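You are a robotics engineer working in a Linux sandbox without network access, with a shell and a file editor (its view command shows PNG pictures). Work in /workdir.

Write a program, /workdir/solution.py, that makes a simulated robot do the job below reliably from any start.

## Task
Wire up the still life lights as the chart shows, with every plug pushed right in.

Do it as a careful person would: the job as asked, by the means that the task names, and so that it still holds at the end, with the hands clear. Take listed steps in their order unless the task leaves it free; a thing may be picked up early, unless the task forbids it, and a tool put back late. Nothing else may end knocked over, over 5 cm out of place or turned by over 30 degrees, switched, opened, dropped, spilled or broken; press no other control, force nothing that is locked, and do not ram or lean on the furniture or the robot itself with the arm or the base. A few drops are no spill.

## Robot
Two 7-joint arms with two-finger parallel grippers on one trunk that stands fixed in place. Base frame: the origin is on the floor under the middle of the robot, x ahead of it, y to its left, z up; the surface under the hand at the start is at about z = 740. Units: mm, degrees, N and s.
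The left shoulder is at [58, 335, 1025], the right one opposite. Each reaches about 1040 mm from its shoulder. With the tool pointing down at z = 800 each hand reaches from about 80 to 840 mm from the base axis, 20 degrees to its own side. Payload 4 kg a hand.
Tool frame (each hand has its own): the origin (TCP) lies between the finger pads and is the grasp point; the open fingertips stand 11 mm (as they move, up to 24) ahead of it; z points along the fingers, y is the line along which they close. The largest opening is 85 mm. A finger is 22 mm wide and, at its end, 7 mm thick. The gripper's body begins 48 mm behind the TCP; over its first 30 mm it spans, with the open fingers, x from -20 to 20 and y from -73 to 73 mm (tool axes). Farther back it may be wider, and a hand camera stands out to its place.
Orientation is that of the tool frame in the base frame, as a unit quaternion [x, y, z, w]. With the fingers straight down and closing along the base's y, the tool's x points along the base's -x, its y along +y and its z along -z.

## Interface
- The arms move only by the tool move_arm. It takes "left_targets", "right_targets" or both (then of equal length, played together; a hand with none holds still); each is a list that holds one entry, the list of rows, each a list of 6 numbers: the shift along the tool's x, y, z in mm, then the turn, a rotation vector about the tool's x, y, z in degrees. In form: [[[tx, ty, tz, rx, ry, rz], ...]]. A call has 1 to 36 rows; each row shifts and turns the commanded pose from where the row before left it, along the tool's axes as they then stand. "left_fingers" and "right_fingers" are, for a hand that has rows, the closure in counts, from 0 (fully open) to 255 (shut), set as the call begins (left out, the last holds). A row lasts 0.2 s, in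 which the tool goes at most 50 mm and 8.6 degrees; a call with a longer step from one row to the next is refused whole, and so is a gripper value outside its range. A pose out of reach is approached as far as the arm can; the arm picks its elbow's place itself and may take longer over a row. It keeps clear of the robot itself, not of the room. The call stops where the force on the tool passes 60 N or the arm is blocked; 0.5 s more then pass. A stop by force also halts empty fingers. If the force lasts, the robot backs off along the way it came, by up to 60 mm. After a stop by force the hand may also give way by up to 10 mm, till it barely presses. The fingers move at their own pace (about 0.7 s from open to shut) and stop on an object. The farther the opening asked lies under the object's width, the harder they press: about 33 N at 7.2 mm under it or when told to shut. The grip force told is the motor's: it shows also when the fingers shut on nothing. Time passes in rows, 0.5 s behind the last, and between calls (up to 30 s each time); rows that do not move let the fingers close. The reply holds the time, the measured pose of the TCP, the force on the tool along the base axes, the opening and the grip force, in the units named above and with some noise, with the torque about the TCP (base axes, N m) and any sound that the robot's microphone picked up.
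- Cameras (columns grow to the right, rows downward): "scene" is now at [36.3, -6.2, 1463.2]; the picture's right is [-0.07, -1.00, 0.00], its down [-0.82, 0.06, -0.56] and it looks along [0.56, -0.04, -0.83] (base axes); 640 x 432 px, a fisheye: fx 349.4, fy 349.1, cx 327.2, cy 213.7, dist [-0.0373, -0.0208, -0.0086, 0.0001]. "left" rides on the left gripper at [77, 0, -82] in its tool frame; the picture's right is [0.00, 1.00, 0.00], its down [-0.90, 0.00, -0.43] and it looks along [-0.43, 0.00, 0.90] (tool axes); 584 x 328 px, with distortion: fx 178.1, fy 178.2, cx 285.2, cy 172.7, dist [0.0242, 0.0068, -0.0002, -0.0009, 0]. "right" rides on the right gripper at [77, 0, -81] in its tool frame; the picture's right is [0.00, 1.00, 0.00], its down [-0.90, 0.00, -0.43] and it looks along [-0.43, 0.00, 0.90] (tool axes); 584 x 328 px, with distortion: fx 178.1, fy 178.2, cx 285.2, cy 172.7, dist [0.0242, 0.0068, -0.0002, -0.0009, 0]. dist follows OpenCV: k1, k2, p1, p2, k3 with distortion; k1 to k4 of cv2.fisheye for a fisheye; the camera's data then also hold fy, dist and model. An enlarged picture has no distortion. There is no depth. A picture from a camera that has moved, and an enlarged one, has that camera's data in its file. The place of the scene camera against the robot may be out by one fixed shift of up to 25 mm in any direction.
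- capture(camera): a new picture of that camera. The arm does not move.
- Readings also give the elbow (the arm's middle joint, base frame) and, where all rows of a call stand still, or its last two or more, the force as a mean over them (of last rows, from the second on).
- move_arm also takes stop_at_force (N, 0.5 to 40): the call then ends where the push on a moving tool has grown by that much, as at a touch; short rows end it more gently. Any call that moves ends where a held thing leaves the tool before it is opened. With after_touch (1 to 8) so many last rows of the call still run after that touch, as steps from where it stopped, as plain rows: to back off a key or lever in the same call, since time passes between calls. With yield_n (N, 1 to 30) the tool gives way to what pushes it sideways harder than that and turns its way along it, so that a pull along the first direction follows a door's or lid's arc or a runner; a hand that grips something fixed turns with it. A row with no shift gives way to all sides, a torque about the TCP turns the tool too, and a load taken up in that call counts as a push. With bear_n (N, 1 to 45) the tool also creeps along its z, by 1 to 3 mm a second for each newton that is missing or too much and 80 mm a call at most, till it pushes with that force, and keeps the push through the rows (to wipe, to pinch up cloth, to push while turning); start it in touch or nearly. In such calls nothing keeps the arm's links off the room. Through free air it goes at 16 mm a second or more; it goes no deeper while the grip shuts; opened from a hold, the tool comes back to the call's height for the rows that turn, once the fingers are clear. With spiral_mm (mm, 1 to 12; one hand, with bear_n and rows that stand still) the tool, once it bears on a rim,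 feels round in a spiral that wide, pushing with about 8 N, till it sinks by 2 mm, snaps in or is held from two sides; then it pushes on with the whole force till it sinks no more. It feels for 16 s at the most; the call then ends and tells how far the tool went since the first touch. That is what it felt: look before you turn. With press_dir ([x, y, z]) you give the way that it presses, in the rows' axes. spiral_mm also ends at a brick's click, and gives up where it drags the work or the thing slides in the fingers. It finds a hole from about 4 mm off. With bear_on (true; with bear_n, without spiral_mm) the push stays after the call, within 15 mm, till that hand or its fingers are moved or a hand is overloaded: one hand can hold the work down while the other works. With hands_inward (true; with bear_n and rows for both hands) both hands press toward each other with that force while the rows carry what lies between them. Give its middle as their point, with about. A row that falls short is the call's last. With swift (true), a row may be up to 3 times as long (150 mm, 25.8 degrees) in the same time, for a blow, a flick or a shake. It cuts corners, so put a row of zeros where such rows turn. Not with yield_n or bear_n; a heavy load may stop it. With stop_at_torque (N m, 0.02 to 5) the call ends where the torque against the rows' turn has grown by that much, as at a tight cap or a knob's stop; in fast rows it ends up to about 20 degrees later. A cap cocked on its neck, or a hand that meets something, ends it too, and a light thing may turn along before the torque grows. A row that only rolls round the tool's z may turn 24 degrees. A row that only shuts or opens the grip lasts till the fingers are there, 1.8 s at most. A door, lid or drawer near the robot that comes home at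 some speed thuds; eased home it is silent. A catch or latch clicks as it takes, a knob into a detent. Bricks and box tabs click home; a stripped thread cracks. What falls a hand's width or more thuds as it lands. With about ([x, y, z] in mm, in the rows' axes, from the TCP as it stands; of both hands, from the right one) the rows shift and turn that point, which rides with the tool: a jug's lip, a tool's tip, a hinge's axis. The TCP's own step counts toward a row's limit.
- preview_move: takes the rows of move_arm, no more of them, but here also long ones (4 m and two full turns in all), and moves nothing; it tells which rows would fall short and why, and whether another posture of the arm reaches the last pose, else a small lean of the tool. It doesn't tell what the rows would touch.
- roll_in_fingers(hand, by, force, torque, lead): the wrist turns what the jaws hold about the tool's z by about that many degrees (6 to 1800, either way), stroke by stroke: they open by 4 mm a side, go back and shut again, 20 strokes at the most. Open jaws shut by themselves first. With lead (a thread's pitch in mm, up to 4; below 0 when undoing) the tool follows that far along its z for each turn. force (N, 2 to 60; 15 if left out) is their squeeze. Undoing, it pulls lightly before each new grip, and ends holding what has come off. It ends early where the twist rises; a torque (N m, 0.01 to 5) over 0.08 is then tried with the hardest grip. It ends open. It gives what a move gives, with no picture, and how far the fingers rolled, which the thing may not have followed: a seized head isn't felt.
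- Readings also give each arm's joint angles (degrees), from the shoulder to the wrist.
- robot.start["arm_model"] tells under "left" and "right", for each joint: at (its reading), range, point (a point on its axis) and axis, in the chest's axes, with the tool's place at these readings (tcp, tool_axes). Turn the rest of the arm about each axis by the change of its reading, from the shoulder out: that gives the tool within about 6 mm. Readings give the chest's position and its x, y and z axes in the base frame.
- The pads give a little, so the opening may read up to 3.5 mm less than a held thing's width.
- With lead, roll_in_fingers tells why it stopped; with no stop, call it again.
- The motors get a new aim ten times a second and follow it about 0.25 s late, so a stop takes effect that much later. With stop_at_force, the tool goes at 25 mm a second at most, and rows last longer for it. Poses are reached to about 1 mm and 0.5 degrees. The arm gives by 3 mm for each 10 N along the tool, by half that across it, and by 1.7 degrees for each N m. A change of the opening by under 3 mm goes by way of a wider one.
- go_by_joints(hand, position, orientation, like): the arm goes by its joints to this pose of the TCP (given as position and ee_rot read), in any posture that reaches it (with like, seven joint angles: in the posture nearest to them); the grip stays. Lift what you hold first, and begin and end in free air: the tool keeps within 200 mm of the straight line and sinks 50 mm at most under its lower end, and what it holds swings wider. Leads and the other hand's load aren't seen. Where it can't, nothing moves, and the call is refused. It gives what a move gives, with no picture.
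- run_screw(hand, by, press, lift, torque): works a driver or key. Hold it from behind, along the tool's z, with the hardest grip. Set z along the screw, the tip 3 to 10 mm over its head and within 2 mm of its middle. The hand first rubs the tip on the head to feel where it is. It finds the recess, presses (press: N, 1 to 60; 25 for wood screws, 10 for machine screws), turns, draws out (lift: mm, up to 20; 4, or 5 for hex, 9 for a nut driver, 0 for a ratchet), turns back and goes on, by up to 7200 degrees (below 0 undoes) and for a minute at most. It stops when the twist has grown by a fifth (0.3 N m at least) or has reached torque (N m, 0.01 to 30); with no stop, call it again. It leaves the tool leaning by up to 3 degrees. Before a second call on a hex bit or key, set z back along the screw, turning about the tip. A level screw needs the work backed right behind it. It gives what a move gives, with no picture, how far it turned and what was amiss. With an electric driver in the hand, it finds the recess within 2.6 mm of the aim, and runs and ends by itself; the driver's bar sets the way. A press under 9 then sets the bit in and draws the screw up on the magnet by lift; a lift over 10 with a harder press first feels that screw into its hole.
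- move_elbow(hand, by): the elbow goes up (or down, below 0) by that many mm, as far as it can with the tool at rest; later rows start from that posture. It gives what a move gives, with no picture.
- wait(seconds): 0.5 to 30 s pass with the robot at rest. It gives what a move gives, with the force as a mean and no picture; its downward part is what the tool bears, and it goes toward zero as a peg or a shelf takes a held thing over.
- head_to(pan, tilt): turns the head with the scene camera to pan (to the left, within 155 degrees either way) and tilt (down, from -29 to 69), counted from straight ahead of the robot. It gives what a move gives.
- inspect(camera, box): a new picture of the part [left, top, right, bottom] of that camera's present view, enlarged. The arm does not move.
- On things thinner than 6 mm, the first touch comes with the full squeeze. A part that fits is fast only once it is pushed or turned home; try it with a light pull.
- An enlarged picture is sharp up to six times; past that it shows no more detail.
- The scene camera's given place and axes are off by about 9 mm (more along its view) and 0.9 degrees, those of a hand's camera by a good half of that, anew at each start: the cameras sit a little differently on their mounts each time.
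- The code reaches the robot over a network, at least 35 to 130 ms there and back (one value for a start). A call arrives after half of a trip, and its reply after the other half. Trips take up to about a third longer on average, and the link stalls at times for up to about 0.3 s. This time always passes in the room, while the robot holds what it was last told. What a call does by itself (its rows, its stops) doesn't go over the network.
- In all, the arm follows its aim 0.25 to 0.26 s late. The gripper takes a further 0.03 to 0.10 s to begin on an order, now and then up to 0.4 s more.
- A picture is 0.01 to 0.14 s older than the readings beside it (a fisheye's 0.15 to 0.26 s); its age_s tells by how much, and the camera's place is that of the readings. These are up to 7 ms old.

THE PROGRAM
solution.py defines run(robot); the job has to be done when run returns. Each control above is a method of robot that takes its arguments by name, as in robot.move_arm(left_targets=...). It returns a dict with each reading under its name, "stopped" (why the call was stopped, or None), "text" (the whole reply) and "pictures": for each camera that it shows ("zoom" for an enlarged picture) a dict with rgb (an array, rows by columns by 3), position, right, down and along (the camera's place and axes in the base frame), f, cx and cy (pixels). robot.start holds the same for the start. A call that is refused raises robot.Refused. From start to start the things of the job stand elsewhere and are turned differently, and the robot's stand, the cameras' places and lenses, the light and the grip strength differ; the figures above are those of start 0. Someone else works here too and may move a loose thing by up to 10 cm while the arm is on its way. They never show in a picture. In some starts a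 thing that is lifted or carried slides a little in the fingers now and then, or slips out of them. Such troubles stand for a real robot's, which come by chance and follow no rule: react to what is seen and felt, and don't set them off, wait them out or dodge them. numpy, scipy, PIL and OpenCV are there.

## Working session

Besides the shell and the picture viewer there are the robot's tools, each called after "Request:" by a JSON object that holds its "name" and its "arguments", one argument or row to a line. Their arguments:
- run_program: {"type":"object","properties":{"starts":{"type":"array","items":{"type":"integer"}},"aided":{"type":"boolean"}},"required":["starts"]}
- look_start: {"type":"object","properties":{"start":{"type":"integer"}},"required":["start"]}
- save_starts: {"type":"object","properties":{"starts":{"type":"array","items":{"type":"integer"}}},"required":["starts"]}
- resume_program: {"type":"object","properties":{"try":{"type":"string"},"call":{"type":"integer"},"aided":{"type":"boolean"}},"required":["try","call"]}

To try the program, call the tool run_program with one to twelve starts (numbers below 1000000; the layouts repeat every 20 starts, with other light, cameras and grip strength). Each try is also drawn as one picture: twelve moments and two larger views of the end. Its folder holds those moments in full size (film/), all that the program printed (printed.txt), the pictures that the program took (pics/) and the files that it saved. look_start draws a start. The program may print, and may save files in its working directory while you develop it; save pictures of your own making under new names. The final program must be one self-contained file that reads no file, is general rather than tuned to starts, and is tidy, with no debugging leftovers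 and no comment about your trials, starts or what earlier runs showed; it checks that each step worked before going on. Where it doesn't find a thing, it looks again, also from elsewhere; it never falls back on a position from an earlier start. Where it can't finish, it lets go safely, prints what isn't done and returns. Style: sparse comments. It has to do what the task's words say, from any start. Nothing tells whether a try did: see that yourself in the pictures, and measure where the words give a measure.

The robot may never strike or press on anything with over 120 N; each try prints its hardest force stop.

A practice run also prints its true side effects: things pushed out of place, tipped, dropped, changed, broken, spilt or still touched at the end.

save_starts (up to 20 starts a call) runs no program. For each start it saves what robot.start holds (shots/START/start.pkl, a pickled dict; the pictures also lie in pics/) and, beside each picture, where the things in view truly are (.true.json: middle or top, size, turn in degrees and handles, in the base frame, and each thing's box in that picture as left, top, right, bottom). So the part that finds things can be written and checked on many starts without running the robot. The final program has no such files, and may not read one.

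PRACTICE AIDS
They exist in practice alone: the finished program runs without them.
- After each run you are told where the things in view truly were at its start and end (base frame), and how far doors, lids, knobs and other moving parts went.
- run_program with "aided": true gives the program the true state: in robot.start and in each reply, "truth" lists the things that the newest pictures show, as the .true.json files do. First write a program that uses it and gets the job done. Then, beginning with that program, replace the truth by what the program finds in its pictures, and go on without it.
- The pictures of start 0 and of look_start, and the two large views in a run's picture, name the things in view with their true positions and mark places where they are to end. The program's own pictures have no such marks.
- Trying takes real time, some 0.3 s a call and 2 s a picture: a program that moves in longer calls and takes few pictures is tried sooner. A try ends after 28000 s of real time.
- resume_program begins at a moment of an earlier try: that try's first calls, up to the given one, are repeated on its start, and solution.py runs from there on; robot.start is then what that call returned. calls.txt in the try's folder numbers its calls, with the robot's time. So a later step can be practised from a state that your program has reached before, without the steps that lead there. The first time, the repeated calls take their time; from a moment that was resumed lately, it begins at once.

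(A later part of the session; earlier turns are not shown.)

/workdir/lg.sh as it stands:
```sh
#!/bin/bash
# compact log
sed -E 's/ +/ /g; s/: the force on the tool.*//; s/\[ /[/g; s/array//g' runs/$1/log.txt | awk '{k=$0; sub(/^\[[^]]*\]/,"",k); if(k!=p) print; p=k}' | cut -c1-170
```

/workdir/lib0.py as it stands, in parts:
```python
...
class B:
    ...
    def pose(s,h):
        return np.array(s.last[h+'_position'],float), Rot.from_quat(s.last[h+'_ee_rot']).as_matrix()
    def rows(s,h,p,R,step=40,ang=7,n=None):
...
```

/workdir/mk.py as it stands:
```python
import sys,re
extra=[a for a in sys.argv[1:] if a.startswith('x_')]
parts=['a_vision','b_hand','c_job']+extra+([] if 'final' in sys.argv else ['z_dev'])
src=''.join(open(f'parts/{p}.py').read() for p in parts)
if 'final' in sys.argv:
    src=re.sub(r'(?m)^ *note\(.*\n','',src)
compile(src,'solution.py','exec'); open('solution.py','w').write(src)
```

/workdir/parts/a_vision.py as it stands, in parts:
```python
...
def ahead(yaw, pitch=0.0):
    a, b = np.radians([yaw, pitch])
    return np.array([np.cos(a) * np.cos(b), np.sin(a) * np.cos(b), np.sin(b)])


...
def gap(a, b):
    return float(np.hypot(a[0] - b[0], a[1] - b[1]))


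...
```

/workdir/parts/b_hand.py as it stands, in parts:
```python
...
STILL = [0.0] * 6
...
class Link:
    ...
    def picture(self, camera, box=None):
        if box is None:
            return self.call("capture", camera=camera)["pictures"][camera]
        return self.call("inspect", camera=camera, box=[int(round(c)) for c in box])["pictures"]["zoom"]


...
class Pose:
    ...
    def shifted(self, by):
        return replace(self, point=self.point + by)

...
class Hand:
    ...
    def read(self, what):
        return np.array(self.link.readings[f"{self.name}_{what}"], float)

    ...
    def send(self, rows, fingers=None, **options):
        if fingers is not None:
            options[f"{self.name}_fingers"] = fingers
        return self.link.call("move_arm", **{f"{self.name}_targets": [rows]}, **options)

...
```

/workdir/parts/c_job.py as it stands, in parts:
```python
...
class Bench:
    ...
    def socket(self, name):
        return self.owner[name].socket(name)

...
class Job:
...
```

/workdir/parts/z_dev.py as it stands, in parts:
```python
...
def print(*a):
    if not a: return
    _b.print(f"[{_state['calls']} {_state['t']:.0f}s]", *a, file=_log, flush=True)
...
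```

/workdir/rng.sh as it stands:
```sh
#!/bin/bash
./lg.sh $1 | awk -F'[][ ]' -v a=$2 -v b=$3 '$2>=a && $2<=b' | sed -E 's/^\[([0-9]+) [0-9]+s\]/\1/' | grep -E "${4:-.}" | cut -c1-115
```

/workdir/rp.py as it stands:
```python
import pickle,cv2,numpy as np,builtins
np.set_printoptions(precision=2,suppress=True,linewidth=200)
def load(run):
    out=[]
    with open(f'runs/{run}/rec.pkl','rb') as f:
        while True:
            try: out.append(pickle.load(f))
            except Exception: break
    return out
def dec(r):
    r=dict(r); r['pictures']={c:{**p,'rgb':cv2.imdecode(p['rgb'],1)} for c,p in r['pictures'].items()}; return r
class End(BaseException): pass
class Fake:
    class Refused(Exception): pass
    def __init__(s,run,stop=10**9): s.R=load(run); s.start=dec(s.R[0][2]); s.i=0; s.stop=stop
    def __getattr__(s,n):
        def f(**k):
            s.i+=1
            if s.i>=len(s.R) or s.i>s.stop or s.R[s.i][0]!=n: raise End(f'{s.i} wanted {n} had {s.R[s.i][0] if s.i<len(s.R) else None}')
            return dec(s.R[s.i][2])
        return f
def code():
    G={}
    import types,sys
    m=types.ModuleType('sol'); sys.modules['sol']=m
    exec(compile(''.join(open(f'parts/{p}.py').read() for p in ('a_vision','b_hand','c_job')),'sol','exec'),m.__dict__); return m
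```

View /workdir/tmp/a.png

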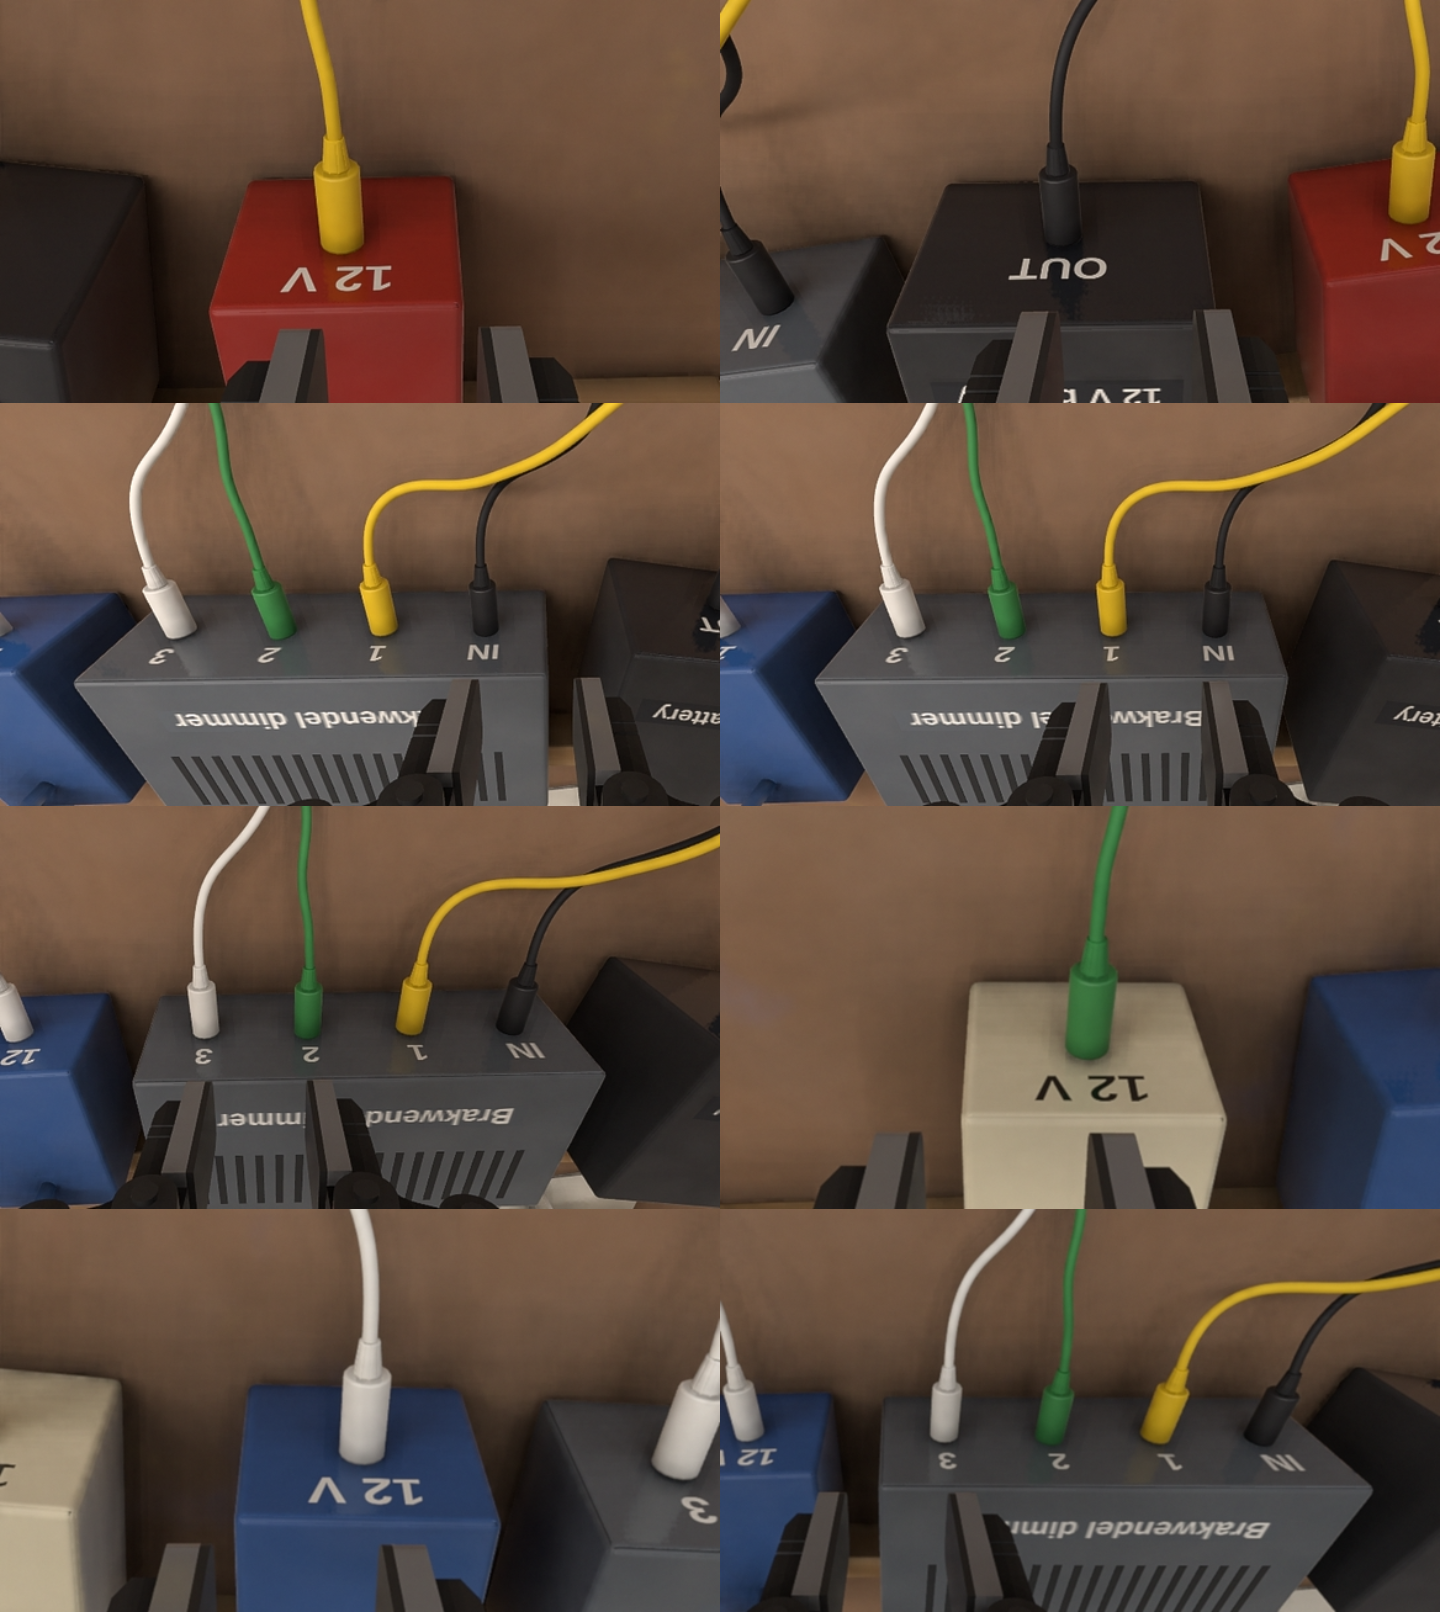

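```bash
cd /workdir && cat > parts/x_push.py <<'EOF'


# ---- push on after the snap (development only)
_NAMES = {"dimmer": ("lamp dimmer", 50), "battery": ("battery pack", 50), "red spotlight": ("red spotlight", 62),
          "blue spotlight": ("blue spotlight", 65), "cream spotlight": ("cream spotlight", 65)}
def _gap(job, device, socket, colour, hand):
    job.link.picture(hand.name)
    T = job.link.readings["truth"]
    name, off = _NAMES[device.name]
    d = [t for t in T if t["name"] == name]
    P = [t for t in T if t["name"] == colour + " plug"]
    if not d or not P: return None
    p = min(P, key=lambda t: gap(t["centre"], device.socket(socket)))
    return f"{(np.array(d[0]['centre']) - p['centre']) @ ahead(device.yaw) - off - 13:.1f} dev {d[0]['centre']} plug {p['centre']} {p.get('size')} {p.get('yaw')} {p.get('tilt')}"
_push = Job.push_home
def _more(self, device, socket):
    ok = _push(self, device, socket)
    hand, colour = self.hold.hand, self.hold.colour
    if ok:
        note(f"  GAP {socket} snap {_gap(self, device, socket, colour, hand)}")
        for i in range(3):
            hand.send(hand.rows([hand.pose.shifted(3.5 * ahead(device.yaw))], 2) + [STILL] * 2, stop_at_force=15)
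            note(f"  GAP {socket} more {_gap(self, device, socket, colour, hand)} force {hand.read('ft_force')} at {hand.point}")
    return ok
Job.push_home = _more
EOF
python mk.py x_push; python - <<'EOF'
from rp import *
R=load('025_start81')
for n,k,r in R[120:123]:
    print(n,[t for t in r.get('truth',[]) if 'white plug' in t['name'] or 'dimmer' in t['name']])
EOF
```

```text
move_arm [{'name': 'white plug', 'centre': [609.0, -25.0, 781.0], 'size': [13.0, 13.0, 46.0], 'yaw': -90.0, 'tilt': 92, 'foot_top_z': [773.0, 788.0]}, {'name': 'white plug', 'centre': [517.0, -105.0, 747.0], 'size': [13.0, 13.0, 46.0], 'yaw': -145.0, 'tilt': 90, 'foot_top_z': [740.0, 753.0]}, {'name': 'lamp dimmer', 'centre': [685.0, 50.0, 777.0], 'size': [210.0, 100.0, 75.0], 'yaw': -90.0, 'tilt': 0, 'foot_top_z': [740.0, 815.0]}]
move_arm [{'name': 'white plug', 'centre': [621.0, -25.0, 779.0], 'size': [13.0, 13.0, 46.0], 'yaw': -90.0, 'tilt': 92, 'foot_top_z': [772.0, 787.0]}, {'name': 'white plug', 'centre': [517.0, -105.0, 747.0], 'size': [13.0, 13.0, 46.0], 'yaw': -145.0, 'tilt': 90, 'foot_top_z': [740.0, 753.0]}, {'name': 'lamp dimmer', 'centre': [685.0, 50.0, 777.0], 'size': [210.0, 100.0, 75.0], 'yaw': -90.0, 'tilt': 0, 'foot_top_z': [740.0, 815.0]}]
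move_arm [{'name': 'white plug', 'centre': [621.0, -25.0, 779.0], 'size': [13.0, 13.0, 46.0], 'yaw': -90.0, 'tilt': 92, 'foot_top_z': [772.0, 787.0]}, {'name': 'white plug', 'centre': [517.0, -105.0, 747.0], 'size': [13.0, 13.0, 46.0], 'yaw': -145.0, 'tilt': 90, 'foot_top_z': [740.0, 753.0]}, {'name': 'lamp dimmer', 'centre': [685.0, 50.0, 777.0], 'size': [210.0, 100.0, 75.0], 'yaw': -90.0, 'tilt': 0, 'foot_top_z': [740.0, 815.0]}]
```

Request:
{"name": "run_program", "arguments": {
  "starts": [81,93],
  "aided": true
}}

```text
start 81: the program ran to its end; ended at 726 s after 472 calls; force stops 0; side effects: none; picture: runs/027_start81/film.png
truly, at the start (base frame, mm): green lead middle [415.0, 307.0, 742.0]; green plug middle [513.0, 358.0, 746.0], turned -75.0 degrees; green plug middle [525.0, 310.0, 746.0], turned -75.0 degrees; white lead middle [435.0, 129.0, 742.0]; white plug middle [531.0, 182.0, 746.0], turned -74.0 degrees; white plug middle [545.0, 134.0, 746.0], turned -74.0 degrees; black lead middle [456.0, -105.0, 742.0]; black plug middle [559.0, -72.0, 746.0], turned -85.0 degrees; black plug middle [564.0, -121.0, 746.0], turned -84.0 degrees; yellow lead middle [386.0, -188.0, 741.0]; yellow plug middle [490.0, -135.0, 746.0], turned -71.0 degrees; yellow plug middle [494.0, -189.0, 746.0], turned -78.0 degrees; blue spotlight middle [699.0, -119.0, 807.0], turned -88.0 degrees; cream spotlight middle [698.0, -230.0, 807.0], turned -93.0 degrees; battery pack middle [672.0, 230.0, 782.0], turned -99.0 degrees
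truly, at the end (base frame, mm): green lead middle [520.0, -99.0, 757.0]; green plug middle [622.0, 25.0, 779.0], turned -89.0 degrees; white lead middle [515.0, -71.0, 755.0]; white plug middle [622.0, -25.0, 780.0], turned -90.0 degrees; white plug middle [622.0, -115.0, 780.0], turned -88.0 degrees; black lead middle [530.0, 232.0, 774.0]; black plug middle [622.0, 125.0, 780.0], turned -90.0 degrees; black plug middle [613.0, 240.0, 780.0], turned 81.0 degrees; yellow lead middle [521.0, 213.0, 770.0]; yellow plug middle [622.0, 75.0, 780.0], turned 90.0 degrees; yellow plug middle [621.0, 355.0, 779.0], turned 90.0 degrees

start 93: the program ran to its end; ended at 817 s after 507 calls; force stops 0; side effects: none; picture: runs/027_start93/film.png
truly, at the start (base frame, mm): green lead middle [341.0, 220.0, 742.0]; green plug middle [447.0, 253.0, 746.0], turned -86.0 degrees; green plug middle [450.0, 203.0, 746.0], turned -87.0 degrees; white lead middle [318.0, 162.0, 744.0]; white plug middle [427.0, 146.0, 747.0], turned -111.0 degrees; white plug middle [409.0, 99.0, 746.0], turned -109.0 degrees; black lead middle [348.0, 2.0, 742.0]; black plug middle [454.0, -28.0, 746.0], turned -119.0 degrees; black plug middle [430.0, -72.0, 746.0], turned -119.0 degrees; yellow lead middle [322.0, -178.0, 742.0]; yellow plug middle [432.0, -180.0, 746.0], turned -104.0 degrees; yellow plug middle [420.0, -228.0, 746.0], turned -104.0 degrees; battery pack middle [565.0, 222.0, 782.0], turned -89.0 degrees; red spotlight middle [589.0, 345.0, 807.0], turned -89.0 degrees; lamp dimmer middle [585.0, 50.0, 777.0], turned -90.0 degrees; blue spotlight middle [600.0, -135.0, 807.0], turned -90.0 degrees
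truly, at the end (base frame, mm): green lead middle [427.0, -127.0, 769.0]; green plug middle [522.0, 25.0, 780.0], turned -90.0 degrees; white lead middle [415.0, -78.0, 755.0]; white plug middle [522.0, -25.0, 779.0], turned -90.0 degrees; white plug middle [522.0, -130.0, 780.0], turned -90.0 degrees; black lead middle [427.0, 193.0, 764.0]; black plug middle [522.0, 125.0, 779.0], turned -90.0 degrees; black plug middle [503.0, 221.0, 780.0], turned -89.0 degrees; yellow lead middle [429.0, 231.0, 768.0]; yellow plug middle [522.0, 75.0, 780.0], turned -90.0 degrees; yellow plug middle [517.0, 351.0, 779.0], turned 91.0 degrees
```

```bash
cd /workdir && grep -h -E "GAP|push|snap|stopped|Look|done|plugs are" runs/027_start81/log.txt | cut -c1-190; echo; grep -h -E "GAP|push|snap|stopped|Look|done|plugs are" runs/027_start93/log.txt | cut -c1-190; python chk.py 027
```

```text
[60 102s]     > stopped in row 10 (right hand): the force on the tool changed by as much as was asked; the commanded pose now lies on the row's li
[86 154s]     > stopped in row 11 (right hand): the force on the tool changed by as much as was asked; the commanded pose now lies on the row's li
[121 215s]     > heard: snap
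[121 215s]   push [-0.5  0.2 -0.2] force [-7.   2.5  2.1]
[122 215s]   GAP 3 snap 2.9 dev [685.0, 50.0, 777.0] plug [620.0, -25.0, 780.0] [13.0, 13.0, 46.0] -90.0 90
[124 216s]   GAP 3 more 0.9 dev [685.0, 50.0, 777.0] plug [622.0, -25.0, 780.0] [13.0, 13.0, 46.0] -90.0 89 force [-9.9  3.3  2.8] at [615.5 -25.1 800.1]
[126 218s]   GAP 3 more -0.1 dev [685.0, 50.0, 777.0] plug [623.0, -25.0, 780.0] [13.0, 13.0, 46.0] -90.0 90 force [-15.9   4.2   4.1] at [616.5 -25.3 800.2]
[128 219s]   GAP 3 more -0.1 dev [685.0, 50.0, 777.0] plug [623.0, -25.0, 780.0] [13.0, 13.0, 46.0] -90.0 90 force [-20.1   6.5   5.8] at [616.7 -25.2 800.2]
[157 261s]   push [-1.1  0.1  0.3] force [-6.4 -2.3  0.9]
[158 262s]     > heard: snap
[158 262s]   push [ 1.  -0.   0.2] force [-8.5 -3.1  2.9]
[159 262s]   GAP BLUE snap 0.8 dev [699.0, -119.0, 807.0] plug [620.0, -117.0, 780.0] [13.0, 13.0, 46.0] -87.0 90
[161 264s]   GAP BLUE more 0.8 dev [699.0, -119.0, 807.0] plug [620.0, -117.0, 780.0] [13.0, 13.0, 46.0] -87.0 90 force [-14.5  -4.    6.2] at [ 612.6 -117.3  800.8]
[163 265s]   GAP BLUE more -0.2 dev [700.0, -118.0, 807.0] plug [622.0, -116.0, 780.0] [13.0, 13.0, 46.0] -87.0 91 force [-16.2  -2.7   5.4] at [ 614.3 -116.6  800.5]
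[165 267s]   GAP BLUE more -0.2 dev [700.0, -118.0, 807.0] plug [622.0, -116.0, 780.0] [13.0, 13.0, 46.0] -87.0 91 force [-22.8  -4.8   9.3] at [ 614.8 -116.1  800.5]
[201 332s]     > heard: snap
[201 332s]   push [-1.1  0.3  1.3] force [-8.6  3.3  4.1]
[202 332s]   GAP 2 snap 1.1 dev [686.0, 50.0, 777.0] plug [622.0, 25.0, 779.0] [13.0, 13.0, 46.0] -90.0 93
[204 333s]   GAP 2 more 1.1 dev [686.0, 50.0, 777.0] plug [622.0, 25.0, 779.0] [13.0, 13.0, 46.0] -90.0 93 force [-11.7   4.6   5.4] at [615.2  24.8 801.4]
[206 335s]   GAP 2 more 1.1 dev [686.0, 50.0, 777.0] plug [622.0, 25.0, 779.0] [13.0, 13.0, 46.0] -90.0 93 force [-18.1   5.9   7.3] at [615.6  24.6 801.5]
[208 336s]   GAP 2 more 1.1 dev [686.0, 50.0, 777.0] plug [622.0, 25.0, 779.0] [13.0, 13.0, 46.0] -90.0 93 force [-23.4   5.8   7.5] at [615.8  24.6 801.7]
[237 379s]   push [-0.9  0.3  0.1] force [-7.8 -2.   2.3]
[238 380s]     > heard: snap
[238 380s]   push [ 0.7 -0.1  0. ] force [-6.2 -0.9  3. ]
[239 380s]   GAP CREAM snap 0.1 dev [698.0, -230.0, 807.0] plug [620.0, -226.0, 780.0] [13.0, 13.0, 46.0] -92.0 90
[241 382s]   GAP CREAM more -0.9 dev [698.0, -230.0, 807.0] plug [621.0, -226.0, 780.0] [13.0, 13.0, 46.0] -92.0 89 force [-13.7  -2.9   4.3] at [ 612.9 -226.2  799.6]
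[243 383s]   GAP CREAM more -0.9 dev [698.0, -230.0, 807.0] plug [621.0, -226.0, 780.0] [13.0, 13.0, 46.0] -93.0 90 force [-15.4  -1.5   6.5] at [ 614.  -225.8  799.2]
[245 384s]   GAP CREAM more -0.9 dev [698.0, -230.0, 807.0] plug [621.0, -226.0, 780.0] [13.0, 13.0, 46.0] -93.0 90 force [-22.9  -2.8   8.6] at [ 614.5 -225.8  799. ]
[280 451s]   push [-3.2  0.1  0.2] force [-9.3 -3.5  2.3]
[281 452s]     > heard: snap
[281 452s]   push [0.7 0.2 0.3] force [-7.2 -2.2  2.8]
[282 452s]   GAP IN snap -0.2 dev [686.0, 50.0, 777.0] plug [623.0, 125.0, 780.0] [13.0, 13.0, 46.0] -90.0 90
[284 454s]   GAP IN more -0.2 dev [686.0, 50.0, 777.0] plug [623.0, 125.0, 780.0] [13.0, 13.0, 46.0] -90.0 89 force [-14.1  -5.2   4.3] at [615.5 125.8 799.6]
[286 455s]   GAP IN more -0.2 dev [686.0, 50.0, 777.0] plug [623.0, 125.0, 780.0] [13.0, 13.0, 46.0] -90.0 90 force [-17.9  -5.8   6.2] at [615.7 125.8 799.5]
[288 456s]   GAP IN more -0.2 dev [686.0, 50.0, 777.0] plug [623.0, 126.0, 780.0] [13.0, 13.0, 46.0] -90.0 90 force [-22.5  -8.2   6.7] at [616.  125.5 799.1]
[317 499s]     > heard: snap
[317 499s]   push [-0.9  1.2 -0. ] force [-7.5  1.8  2. ]
[318 499s]   GAP OUT snap 0.8 dev [672.0, 230.0, 782.0] plug [609.0, 240.0, 780.0] [13.0, 13.0, 46.0] 81.0 90
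[320 500s]   GAP OUT more -0.2 dev [672.0, 230.0, 782.0] plug [610.0, 240.0, 780.0] [13.0, 13.0, 46.0] 81.0 90 force [-11.6   2.7   4.6] at [602.6 241.1 800.6]
[322 501s]   GAP OUT more -0.2 dev [672.0, 230.0, 782.0] plug [610.0, 240.0, 780.0] [13.0, 13.0, 46.0] 81.0 90 force [-17.3   3.5   6.3] at [602.8 241.1 800.6]
[324 503s]   GAP OUT more -0.0 dev [675.0, 229.0, 782.0] plug [613.0, 240.0, 780.0] [13.0, 13.0, 46.0] 80.0 91 force [-17.1   3.4   5. ] at [605.9 240.7 800.2]
[359 569s]     > stopped in row 9 (right hand): the force on the tool changed by as much as was asked; the commanded pose now lies on the row's lin
[359 569s]   push [-7.   0.5  0.6] force [-0.8 -1.5  2. ]
[360 571s] Looking again: the yellow plug did not snap into 1.
[364 579s]     > stopped in row 11 (right hand): the force on the tool changed by as much as was asked; the commanded pose now lies on the row's li
[396 629s]   push [-2.2  0.1 -0.1] force [-6.5  1.9  2.7]
[397 630s]     > heard: snap
[397 630s]   push [0.1 0.3 0. ] force [-8.6  2.8  3.1]
[398 630s]   GAP 1 snap -0.1 dev [686.0, 50.0, 777.0] plug [623.0, 75.0, 780.0] [13.0, 13.0, 46.0] 90.0 90
[400 632s]   GAP 1 more -0.1 dev [686.0, 50.0, 777.0] plug [623.0, 75.0, 780.0] [13.0, 13.0, 46.0] 90.0 90 force [-16.3   3.7   5.3] at [616.6  75.  799.4]
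[402 633s]   GAP 1 more -0.1 dev [686.0, 50.0, 777.0] plug [623.0, 75.0, 780.0] [13.0, 13.0, 46.0] 90.0 90 force [-20.2   5.1   6.9] at [616.7  74.9 799.5]
[404 634s]   GAP 1 more -0.1 dev [686.0, 50.0, 777.0] plug [623.0, 75.0, 780.0] [13.0, 13.0, 46.0] 90.0 90 force [-24.5   6.    8.7] at [617.2  75.  799.2]
[434 678s]   push [-1.2  0.7 -1.7] force [-7.9 -0.3 -0.1]
[435 679s]     > heard: snap
[435 679s]   push [ 0.1  0.6 -1.9] force [-9.3  0.7  0.5]
[436 679s]   GAP RED snap 0.1 dev [695.0, 349.0, 807.0] plug [620.0, 356.0, 779.0] [13.0, 13.0, 46.0] 89.0 94
[438 680s]   GAP RED more 0.1 dev [696.0, 349.0, 807.0] plug [621.0, 356.0, 779.0] [13.0, 13.0, 46.0] 89.0 93 force [-14.    1.1   1.9] at [613.9 356.  797.8]
[440 682s]   GAP RED more 0.1 dev [697.0, 349.0, 807.0] plug [622.0, 356.0, 779.0] [13.0, 13.0, 46.0] 89.0 93 force [-16.7   1.    3.3] at [615.3 356.3 797.7]
[442 683s]   GAP RED more 0.1 dev [697.0, 348.0, 807.0] plug [622.0, 356.0, 779.0] [13.0, 13.0, 46.0] 89.0 93 force [-24.6   0.5   8. ] at [615.8 356.3 797.8]
[472 726s] 8 of 8 plugs are in.

[61 106s]     > stopped in row 11 (right hand): the force on the tool changed by as much as was asked; the commanded pose now lies on the row's li
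[125 231s]   push [-3.6  0.1  1.8] force [-8.9  1.9  4.3]
[126 232s]     > heard: snap
[126 232s]   push [0.3 0.4 1.3] force [-8.7  2.1  5.5]
[127 232s]   GAP 3 snap 1.5 dev [585.0, 50.0, 777.0] plug [521.0, -25.0, 781.0] [13.0, 13.0, 46.0] -90.0 86
[129 234s]   GAP 3 more 1.5 dev [585.0, 50.0, 777.0] plug [521.0, -25.0, 781.0] [13.0, 13.0, 46.0] -90.0 86 force [-13.7   2.2   5.8] at [515.  -24.8 801.7]
[131 236s]   GAP 3 more 0.5 dev [585.0, 50.0, 777.0] plug [522.0, -25.0, 781.0] [13.0, 13.0, 46.0] -90.0 87 force [-15.7   2.9   6.8] at [516.  -25.2 801.4]
[133 237s]   GAP 3 more 0.5 dev [585.0, 50.0, 777.0] plug [522.0, -25.0, 781.0] [13.0, 13.0, 46.0] -89.0 88 force [-21.2   3.8   8.5] at [516.4 -25.6 801.1]
[163 286s]   push [-1.3  0.8  0.2] force [-6.6 -0.9  3. ]
[164 288s]     > heard: snap
[164 288s]   push [0.9 0.9 0.2] force [-8.3 -1.1  2.4]
[165 288s]   GAP BLUE snap -0.1 dev [600.0, -135.0, 807.0] plug [522.0, -130.0, 780.0] [13.0, 13.0, 46.0] -89.0 91
[167 289s]   GAP BLUE more -0.1 dev [600.0, -135.0, 807.0] plug [522.0, -130.0, 780.0] [13.0, 13.0, 46.0] -89.0 90 force [-14.2  -0.5   4.2] at [ 515.9 -130.   800.7]
[169 291s]   GAP BLUE more -0.1 dev [601.0, -134.0, 807.0] plug [523.0, -130.0, 780.0] [13.0, 13.0, 46.0] -89.0 90 force [-17.   -1.6   4.3] at [ 516.8 -129.8  800.7]
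[171 292s]   GAP BLUE more -0.1 dev [601.0, -134.0, 807.0] plug [523.0, -130.0, 780.0] [13.0, 13.0, 46.0] -89.0 90 force [-23.7  -3.4   8.1] at [ 516.9 -129.7  800.7]
[189 317s]     > stopped in row 6 (left hand): the force on the tool changed by as much as was asked; the commanded pose now lies on the row's line
[190 318s]     > stopped in row 3 (left hand): the force on the tool changed by as much as was asked; the commanded pose now lies on the row's line
[197 336s]     > stopped in row 11 (left hand): the held thing left the tool; the commanded pose is now the measured one
[197 336s] Looking again: the left hand was stopped on its way.
[233 406s]     > heard: snap
[233 406s]   push [-1.4  0.4  0.2] force [-7.4 -0.7  1.3]
[234 406s]   GAP 2 snap 1.2 dev [585.0, 50.0, 777.0] plug [521.0, 25.0, 780.0] [13.0, 13.0, 46.0] -89.0 89
[236 408s]   GAP 2 more 0.2 dev [585.0, 50.0, 777.0] plug [522.0, 25.0, 780.0] [13.0, 13.0, 46.0] -89.0 89 force [-10.5  -2.6   4.6] at [516.3  25.  801.1]
[238 409s]   GAP 2 more 0.2 dev [586.0, 50.0, 777.0] plug [523.0, 25.0, 780.0] [13.0, 13.0, 46.0] -89.0 89 force [-16.7  -3.    5.4] at [517.2  25.1 800.8]
[240 411s]   GAP 2 more 0.2 dev [586.0, 50.0, 777.0] plug [523.0, 25.0, 780.0] [13.0, 13.0, 46.0] -89.0 89 force [-20.2  -4.4   7.6] at [517.3  25.1 800.8]
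[273 464s]   push [-3.4 -0.   0.4] force [-9.5 -0.1  1.7]
[274 465s]     > heard: snap
[274 465s]   push [ 0.4 -0.3  0.3] force [-8.8 -1.5  2.7]
[275 465s]   GAP CREAM snap -1.0 dev [599.0, -240.0, 807.0] plug [522.0, -241.0, 780.0] [13.0, 13.0, 46.0] 90.0 89
[277 466s]   GAP CREAM more -1.0 dev [599.0, -240.0, 807.0] plug [522.0, -241.0, 780.0] [13.0, 13.0, 46.0] 90.0 89 force [-13.8  -0.7   4.7] at [ 515.8 -241.3  800.5]
[279 468s]   GAP CREAM more -1.0 dev [600.0, -240.0, 807.0] plug [523.0, -241.0, 780.0] [13.0, 13.0, 46.0] 91.0 90 force [-19.6  -0.5   6.8] at [ 516.9 -240.6  800.3]
[281 469s]   GAP CREAM more -1.0 dev [600.0, -240.0, 807.0] plug [523.0, -241.0, 780.0] [13.0, 13.0, 46.0] 91.0 90 force [-23.5   0.4   8.8] at [ 517.1 -240.6  800.3]
[315 535s]     > stopped in row 9 (right hand): the force on the tool changed by as much as was asked; the commanded pose now lies on the row's lin
[315 535s]   push [-7.6  1.1  0.5] force [-1.1 -0.1  1.3]
[316 536s] Looking again: the black plug did not snap into IN.
[351 590s]   push [-3.   0.2 -0.8] force [-9.1  0.6  1.2]
[352 591s]   push [-0.6  0.2 -0.4] force [-8.6 -0.2  0.7]
[353 593s]     > heard: snap
[353 593s]   push [ 1.2  0.1 -0.3] force [-11.    0.6   1.6]
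[354 593s]   GAP IN snap 0.5 dev [586.0, 50.0, 777.0] plug [522.0, 125.0, 779.0] [13.0, 13.0, 46.0] -89.0 94
[356 594s]   GAP IN more 0.5 dev [586.0, 50.0, 777.0] plug [522.0, 125.0, 779.0] [13.0, 13.0, 46.0] -89.0 94 force [-16.    1.3   4. ] at [518.  125.  799.9]
[358 596s]   GAP IN more -0.5 dev [586.0, 50.0, 777.0] plug [523.0, 125.0, 779.0] [13.0, 13.0, 46.0] -89.0 93 force [-21.3   0.7   5.8] at [518.2 124.9 800. ]
[360 597s]   GAP IN more -0.5 dev [586.0, 50.0, 777.0] plug [523.0, 125.0, 779.0] [13.0, 13.0, 46.0] -89.0 93 force [-27.3   2.3  10. ] at [518.  124.9 799.9]
[392 645s]     > heard: snap
[392 645s]   push [-0.6 -0.2 -0. ] force [-6.5  0.6  2.5]
[393 645s]   GAP OUT snap 1.0 dev [565.0, 222.0, 782.0] plug [501.0, 221.0, 780.0] [13.0, 13.0, 46.0] -89.0 90
[395 646s]   GAP OUT more 0.0 dev [565.0, 222.0, 782.0] plug [502.0, 221.0, 780.0] [13.0, 13.0, 46.0] -89.0 90 force [-9.6 -0.4  3. ] at [495.6 221.  799.7]
[397 648s]   GAP OUT more 0.0 dev [565.0, 222.0, 782.0] plug [502.0, 221.0, 780.0] [13.0, 13.0, 46.0] -89.0 89 force [-16.5   0.6   5.8] at [495.8 220.9 799.8]
[399 649s]   GAP OUT more 0.0 dev [566.0, 222.0, 782.0] plug [503.0, 221.0, 780.0] [13.0, 13.0, 46.0] -89.0 90 force [-21.8  -0.9   7.5] at [496.7 221.1 799.7]
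[417 672s]     > stopped in row 7 (right hand): the force on the tool changed by as much as was asked; the commanded pose now lies on the row's lin
[433 715s]   push [-3.7  0.4 -2. ] force [-7.2 -0.6  0.4]
[434 716s]     > heard: snap
[434 716s]   push [-0.   0.4 -1.9] force [-7.1 -0.4  0.7]
[435 716s]   GAP 1 snap 1.8 dev [585.0, 50.0, 777.0] plug [520.0, 75.0, 779.0] [13.0, 13.0, 46.0] -90.0 93
[437 717s]   GAP 1 more -0.2 dev [585.0, 50.0, 777.0] plug [522.0, 75.0, 779.0] [13.0, 13.0, 46.0] -90.0 93 force [-8.6 -1.5 -0.5] at [516.5  75.4 797.6]
[439 719s]   GAP 1 more 0.8 dev [586.0, 50.0, 777.0] plug [522.0, 75.0, 779.0] [13.0, 13.0, 46.0] -90.0 92 force [-13.   -0.7   0.8] at [516.6  75.4 797.7]
[441 720s]   GAP 1 more 0.8 dev [586.0, 50.0, 777.0] plug [522.0, 76.0, 779.0] [13.0, 13.0, 46.0] -90.0 92 force [-19.2  -3.6   4.7] at [516.9  75.5 797.9]
[469 769s]   push [-2.1  0.1 -1.6] force [-6.9 -0.4 -1.1]
[470 771s]     > heard: snap
[470 771s]   push [-0.4  0.  -1.7] force [-6.5  0.1 -1.6]
[471 771s]   GAP RED snap -1.2 dev [589.0, 345.0, 807.0] plug [515.0, 351.0, 779.0] [13.0, 13.0, 46.0] 91.0 92
[473 772s]   GAP RED more -1.2 dev [589.0, 345.0, 807.0] plug [515.0, 351.0, 779.0] [13.0, 13.0, 46.0] 91.0 92 force [-12.8  -0.3   0.7] at [507.6 350.3 797.8]
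[474 774s]     > stopped in row 3 (left hand): the force on the tool changed by as much as was asked; the commanded pose now lies on the row's line
[475 774s]   GAP RED more -0.2 dev [592.0, 345.0, 807.0] plug [517.0, 351.0, 779.0] [13.0, 13.0, 46.0] 91.0 92 force [-1.   0.4  0.3] at [510.2 350.3 797.9]
[477 775s]   GAP RED more -0.2 dev [592.0, 345.0, 807.0] plug [517.0, 351.0, 779.0] [13.0, 13.0, 46.0] 91.0 92 force [-7.7  0.2  4.5] at [510.3 350.3 798. ]
[507 817s] 8 of 8 plugs are in.
027_start81 RE -3.0 1 0.0 OU -0.0 IN 0.0 2 0.0 CR -0.9 3 0.0 BL -0.1 | moved 3 battery pack, turned 1 cream spotlight
027_start93 RE -3.1 1 1.0 OU 1.0 IN 1.0 2 1.0 CR -1.0 3 1.0 BL 0.0 | moved 3 red spotlight, turned 0 wiring chart
```

View /workdir/runs/027_start81/film.png

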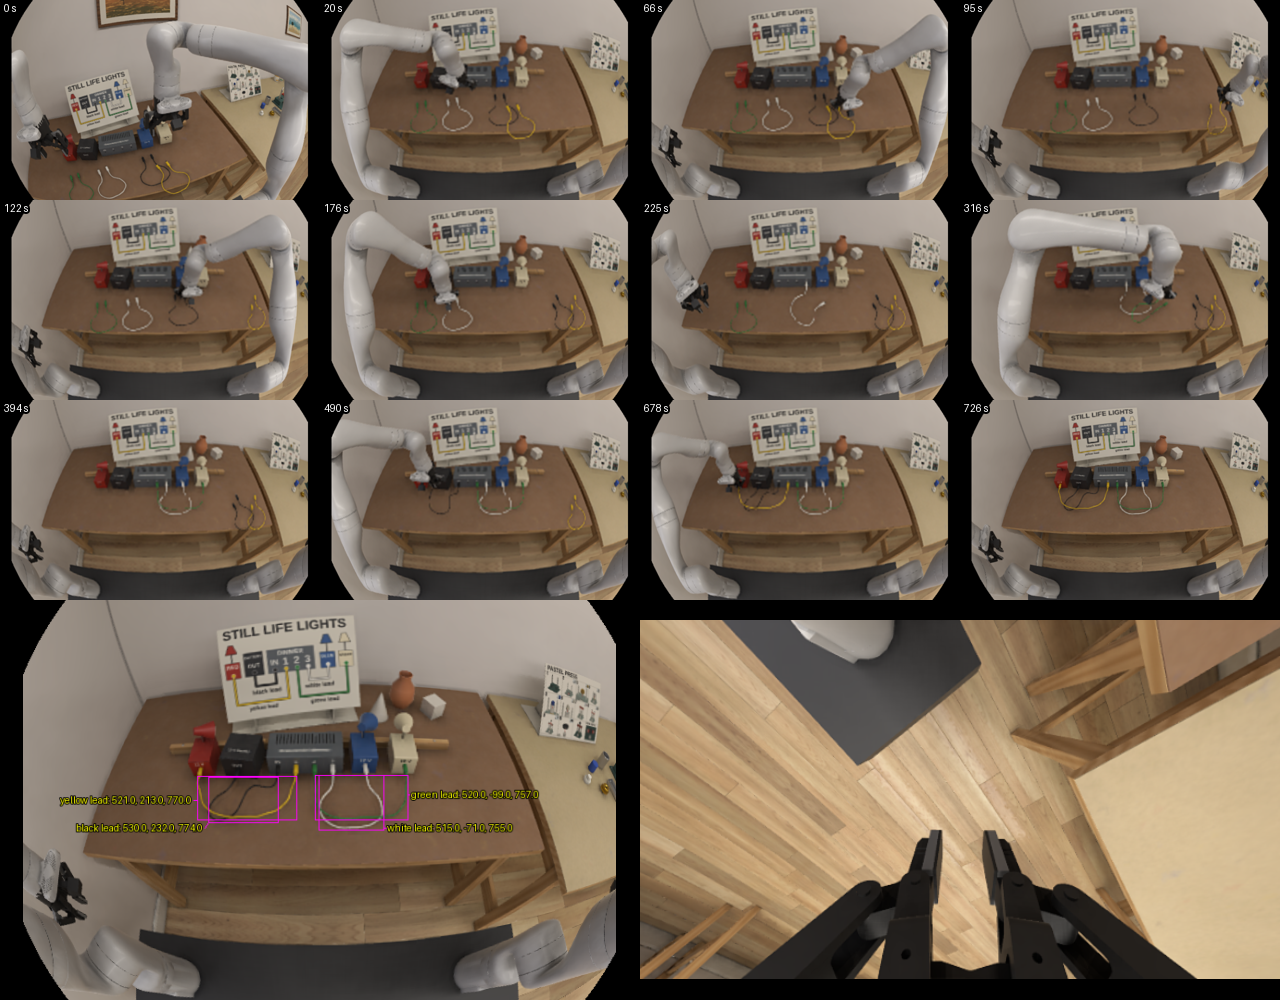

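```bash
cd /workdir && cat t18.py; ./rng.sh 027_start81 330 362; ./rng.sh 027_start93 185 200;  ./rng.sh 027_start93 286 318
```

```text
# the held plug in the tool frame along each carry (from the truth)
from rp import *
import sys,glob
from scipy.spatial.transform import Rotation as Ro
for d in sorted(sum([glob.glob(f'runs/{a}*') for a in sys.argv[1:]],[])):
    run=d[5:]; R=load(run); seq=[]; out=[]
    for n,(name,k,r) in enumerate(R):
        if name!='move_arm' or not r.get('truth'): continue
        h='left' if 'left_targets' in k else 'right'
        p=np.array(r[h+'_position']); A=Ro.from_quat(r[h+'_ee_rot']).as_matrix()
        P=[(np.array(t['centre'])-p)@A for t in r['truth'] if t['name'].endswith('plug')]
        P=[q for q in P if np.linalg.norm(q-[-4,0,20])<12]
        if r[h+'_gripper_width']<15 and P and r[h+'_gripper_width']>1: seq.append((n,P[0],r[h+'_gripper_width']))
        elif seq:
            a=np.mean([s[1] for s in seq[:2]],0); b=np.mean([s[1] for s in seq[-2:]],0)
            if np.abs(a-b)[[0,2]].max()>1.3 or seq[-1][2]<12.4: out.append(f'{seq[0][0]}: '+' '.join(f'({s[1][0]:.0f},{s[1][2]:.0f})' for s in seq[:9])+f' w{seq[-1][2]}')
            seq=[]
    print(run,'\n   '.join(['']+out))
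331 BRING yellow
333 yellow plugs [(([-139., -584.]), -14, 1.24), (([-69., -634.]), -16, 1.21)]
334 right takes [-139. -584.] skew 0 crowd 0.0
338 plug [-148.4 -573.8 7.3] yaw -13.1 pitch -2.2 misfit 0.07
343 grasp off [-0.9 0.9 0.4] force [0.1 -0.1 0.2] width 12.8
345 landing [513.3 379.7 740. ] True
352 1 off [-0.5 -0.9 0. ] yaw 0.2
352 yaw 0.2 True
356 ring off [-0. 0.6 0. ]
359 > stopped in row 9 (right hand)
359 push [-7. 0.5 0.6] force [-0.8 -1.5 2. ]
360 Looking again: the yellow plug did not snap into 1.
362 aside at [-100.8 24.7 6.5]
185 plug [-88.8 177.7 7.7] yaw 12.3 pitch -3.1 misfit 0.11
189 > stopped in row 6 (left hand)
190 > stopped in row 3 (left hand)
191 grasp off [-1.2 -1. 2.6] force [-0.5 0. -0.2] width 13.0
193 landing [418. -258. 740.] True
197 > heard: thud, thud
197 > stopped in row 11 (left hand): the held thing left the tool; the commanded pose is now the measured one
197 Looking again: the left hand was stopped on its way.
288 BRING black
290 black plugs [(([-53., -482.]), -4, 1.18), (([-118., -442.]), -2, 1.15)]
291 right takes [-118. -442.] skew 0 crowd 0.0
295 plug [-118. -449.5 6.7] yaw 0.5 pitch -1.0 misfit 0.08
300 grasp off [-0. 0.1 0.2] force [0.2 -0.5 -0.5] width 12.8
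302 landing [404. 240. 740.] True
309 IN off [1. -0.3 0. ] yaw 0.4
309 yaw 0.4 True
313 ring off [-0.3 0.2 0. ]
315 > stopped in row 9 (right hand)
315 push [-7.6 1.1 0.5] force [-1.1 -0.1 1.3]
316 Looking again: the black plug did not snap into IN.
318 aside at [-106.5 74.4 6.5]
```

```bash
cd /workdir && cat > t20.py <<'EOF'
from rp import *
import sys
from scipy.spatial.transform import Rotation as Ro
run,a,b=sys.argv[1],int(sys.argv[2]),int(sys.argv[3])
R=load(run)
for n,(name,k,r) in enumerate(R):
    if not a<=n<=b or name!='move_arm': continue
    h='left' if 'left_targets' in k else 'right'
    p=np.array(r[h+'_position']); A=Ro.from_quat(r[h+'_ee_rot']).as_matrix()
    P=[((np.array(t['centre'])-p)@A,t) for t in r['truth'] if t['name'].endswith('plug')]
    P=[q for q in P if np.linalg.norm(q[0]-[-4,0,20])<20]
    print(n,p,'tooltilt %.0f'%np.degrees(np.arccos(-A[2,2])),r[h+'_gripper_width'],[(q.round(1).tolist(),t['centre'],t['yaw'],t['tilt']) for q,t in P])
EOF
python t20.py 027_start81 342 360; echo; python t20.py 027_start93 299 316; echo;  python t20.py 027_start93 188 198; cat pv.py
```

```text
342 [ 476.7 -520.6  767.1] tooltilt 10 25.7 [([-5.0, -0.5, 21.3], [485.0, -523.0, 747.0], -103.0, 90)]
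343 [ 476.8 -520.7  767.1] tooltilt 10 12.8 [([-4.9, -0.4, 21.3], [485.0, -523.0, 747.0], -103.0, 90)]
344 [ 476.1 -521.4  778.9] tooltilt 10 12.8 [([-5.4, 0.4, 21.2], [485.0, -523.0, 759.0], -103.0, 90)]
345 [ 478.1 -520.1  876.1] tooltilt 10 12.8 [([-5.3, 0.1, 22.4], [487.0, -522.0, 855.0], -102.0, 90)]
346 [ 518.2 -520.7 1207.1] tooltilt 55 12.8 [([-5.2, 0.2, 21.5], [536.0, -531.0, 1199.0], -116.0, 135)]
348 [ 516.7 -523.8 1429.2] tooltilt 55 12.8 [([-4.6, -0.4, 22.9], [535.0, -535.0, 1420.0], -115.0, 136)]
349 [ 506.5  392.4 1295.5] tooltilt 70 12.8 [([-4.7, 0.3, 22.6], [521.0, 410.0, 1292.0], -34.0, 150)]
350 [451.2 282.7 923.3] tooltilt 16 12.8 [([-4.3, 0.2, 23.5], [458.0, 291.0, 902.0], -39.0, 96)]
351 [586.3  99.  885. ] tooltilt 10 12.8 [([-4.4, -0.0, 24.2], [595.0, 99.0, 862.0], -89.0, 90)]
353 [581.5  73.4 856.3] tooltilt 10 12.8 [([-4.4, -0.4, 24.4], [590.0, 73.0, 833.0], -89.0, 90)]
354 [590.9  74.5 800.8] tooltilt 10 12.8 [([-5.0, 0.5, 24.0], [600.0, 75.0, 778.0], -90.0, 90)]
355 [588.9  74.5 801.1] tooltilt 10 12.8 [([-5.0, 0.5, 24.3], [598.0, 75.0, 778.0], -90.0, 90)]
357 [598.4  75.  799.9] tooltilt 10 12.8 [([-4.5, -0.0, 24.0], [607.0, 75.0, 777.0], -90.0, 90)]
358 [599.9  74.9 800.7] tooltilt 10 12.8 [([-5.0, 0.2, 23.9], [609.0, 75.0, 778.0], -89.0, 90)]
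359 [605.9  75.7 801.2] tooltilt 9 12.8 [([-4.6, 0.4, 23.2], [614.0, 76.0, 779.0], -90.0, 93)]
360 [574.4  76.4 800.8] tooltilt 9 12.8 [([-4.9, -0.5, 23.9], [583.0, 76.0, 778.0], -90.0, 93)]

299 [ 409.7 -399.8  766.9] tooltilt 10 25.7 [([-2.8, 0.8, 20.7], [416.0, -399.0, 747.0], -90.0, 90)]
300 [ 409.8 -399.9  766.9] tooltilt 10 12.8 [([-2.7, -0.1, 20.7], [416.0, -400.0, 747.0], -90.0, 90)]
301 [ 409.7 -399.8  778.7] tooltilt 10 12.8 [([-2.6, -0.3, 21.5], [416.0, -400.0, 758.0], -90.0, 90)]
302 [ 410.2 -398.9  876.9] tooltilt 10 12.8 [([-3.1, -0.2, 21.8], [417.0, -399.0, 856.0], -90.0, 90)]
303 [ 423.1 -398.6 1207.8] tooltilt 55 12.8 [([-3.5, -0.1, 22.0], [442.0, -405.0, 1198.0], -107.0, 135)]
305 [ 421.1 -398.7 1428.3] tooltilt 55 12.8 [([-2.9, -0.1, 22.2], [440.0, -405.0, 1418.0], -105.0, 136)]
306 [ 413.9  255.7 1300.5] tooltilt 55 12.8 [([-2.6, 0.2, 23.7], [427.0, 272.0, 1289.0], -35.0, 135)]
307 [342.5 141.  924.6] tooltilt 16 12.8 [([-2.5, 0.1, 23.2], [348.0, 148.0, 903.0], -38.0, 97)]
308 [487.9 146.9 884.1] tooltilt 10 12.8 [([-2.1, 0.1, 23.8], [494.0, 147.0, 861.0], -89.0, 91)]
310 [485.2 123.6 855.6] tooltilt 10 12.8 [([-2.7, 0.3, 23.4], [492.0, 124.0, 833.0], -89.0, 91)]
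311 [491.4 123.9 801.7] tooltilt 10 12.8 [([-2.6, 0.1, 23.5], [498.0, 124.0, 779.0], -89.0, 91)]
312 [491.4 123.6 800.7] tooltilt 10 12.8 [([-2.6, 0.4, 23.5], [498.0, 124.0, 778.0], -89.0, 91)]
314 [502.3 124.4 799.9] tooltilt 10 12.8 [([-2.6, -0.4, 23.7], [509.0, 124.0, 777.0], -90.0, 91)]
315 [507.8 125.4 800.9] tooltilt 9 12.8 [([-2.4, -0.3, 23.6], [514.0, 125.0, 778.0], -90.0, 91)]
316 [476.5 124.9 800.5] tooltilt 9 12.8 [([-2.8, 0.2, 23.3], [483.0, 125.0, 778.0], -90.0, 91)]

188 [437.  226.4 780.1] tooltilt 10 24.7 [([-1.3, 0.0, 33.8], [444.0, 228.0, 747.0], -78.0, 90)]
189 [435.9 224.9 769.2] tooltilt 10 24.7 [([-4.7, 1.1, 23.3], [444.0, 228.0, 747.0], -78.0, 90)]
190 [436.  225.1 769.3] tooltilt 10 24.7 [([-4.6, 1.1, 23.4], [444.0, 228.0, 747.0], -78.0, 90)]
191 [435.9 225.1 769.3] tooltilt 10 13.0 [([-4.5, 0.1, 23.4], [444.0, 227.0, 747.0], -77.0, 90)]
192 [436.7 225.  781.1] tooltilt 10 13.0 [([-4.6, 0.2, 24.2], [445.0, 227.0, 758.0], -77.0, 90)]
193 [435.  226.1 874.7] tooltilt 10 13.0 [([-4.3, 0.2, 23.8], [443.0, 228.0, 852.0], -77.0, 90)]
194 [ 415.5  217.  1209.8] tooltilt 55 13.0 [([-4.5, -0.5, 23.5], [437.0, 213.0, 1200.0], -100.0, 136)]
196 [ 415.   217.7 1429.7] tooltilt 55 13.0 [([-4.8, 0.1, 23.9], [437.0, 214.0, 1420.0], -100.0, 136)]
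197 [ 410.2  -13.6 1367.3] tooltilt 55 0.0 []
198 [ 411.2   -8.8 1367. ] tooltilt 55 24.9 []
import sys; from rp import *
R=load(sys.argv[1]); sel=[]
for a in sys.argv[2:]:
    lo,hi=(a.split('-')+[a])[:2]; sel+=list(range(int(lo),int(hi)+1))
ims=[]
for n in sel:
  if n<len(R):
    for c,p in dec(R[n][2])['pictures'].items():
        im=p['rgb'][:,:,::-1]
        if im.shape[0]>340: im=cv2.resize(im[int(im.shape[0]*.15):int(im.shape[0]*.15)+400],None,fx=.82,fy=.82,interpolation=cv2.INTER_AREA)
        im=im[:328,:584].copy(); cv2.putText(im,str(n),(4,16),0,.55,(0,255,255),2)
        ims.append(cv2.copyMakeBorder(im,0,330-im.shape[0],0,586-im.shape[1],0))
while len(ims)%3: ims.append(ims[0]*0)
im=np.vstack([np.hstack(ims[i:i+3]) for i in range(0,len(ims),3)])
cv2.imwrite('tmp/a.png',cv2.resize(im,None,fx=.8,fy=.8,interpolation=cv2.INTER_AREA)); print(len(ims))
```

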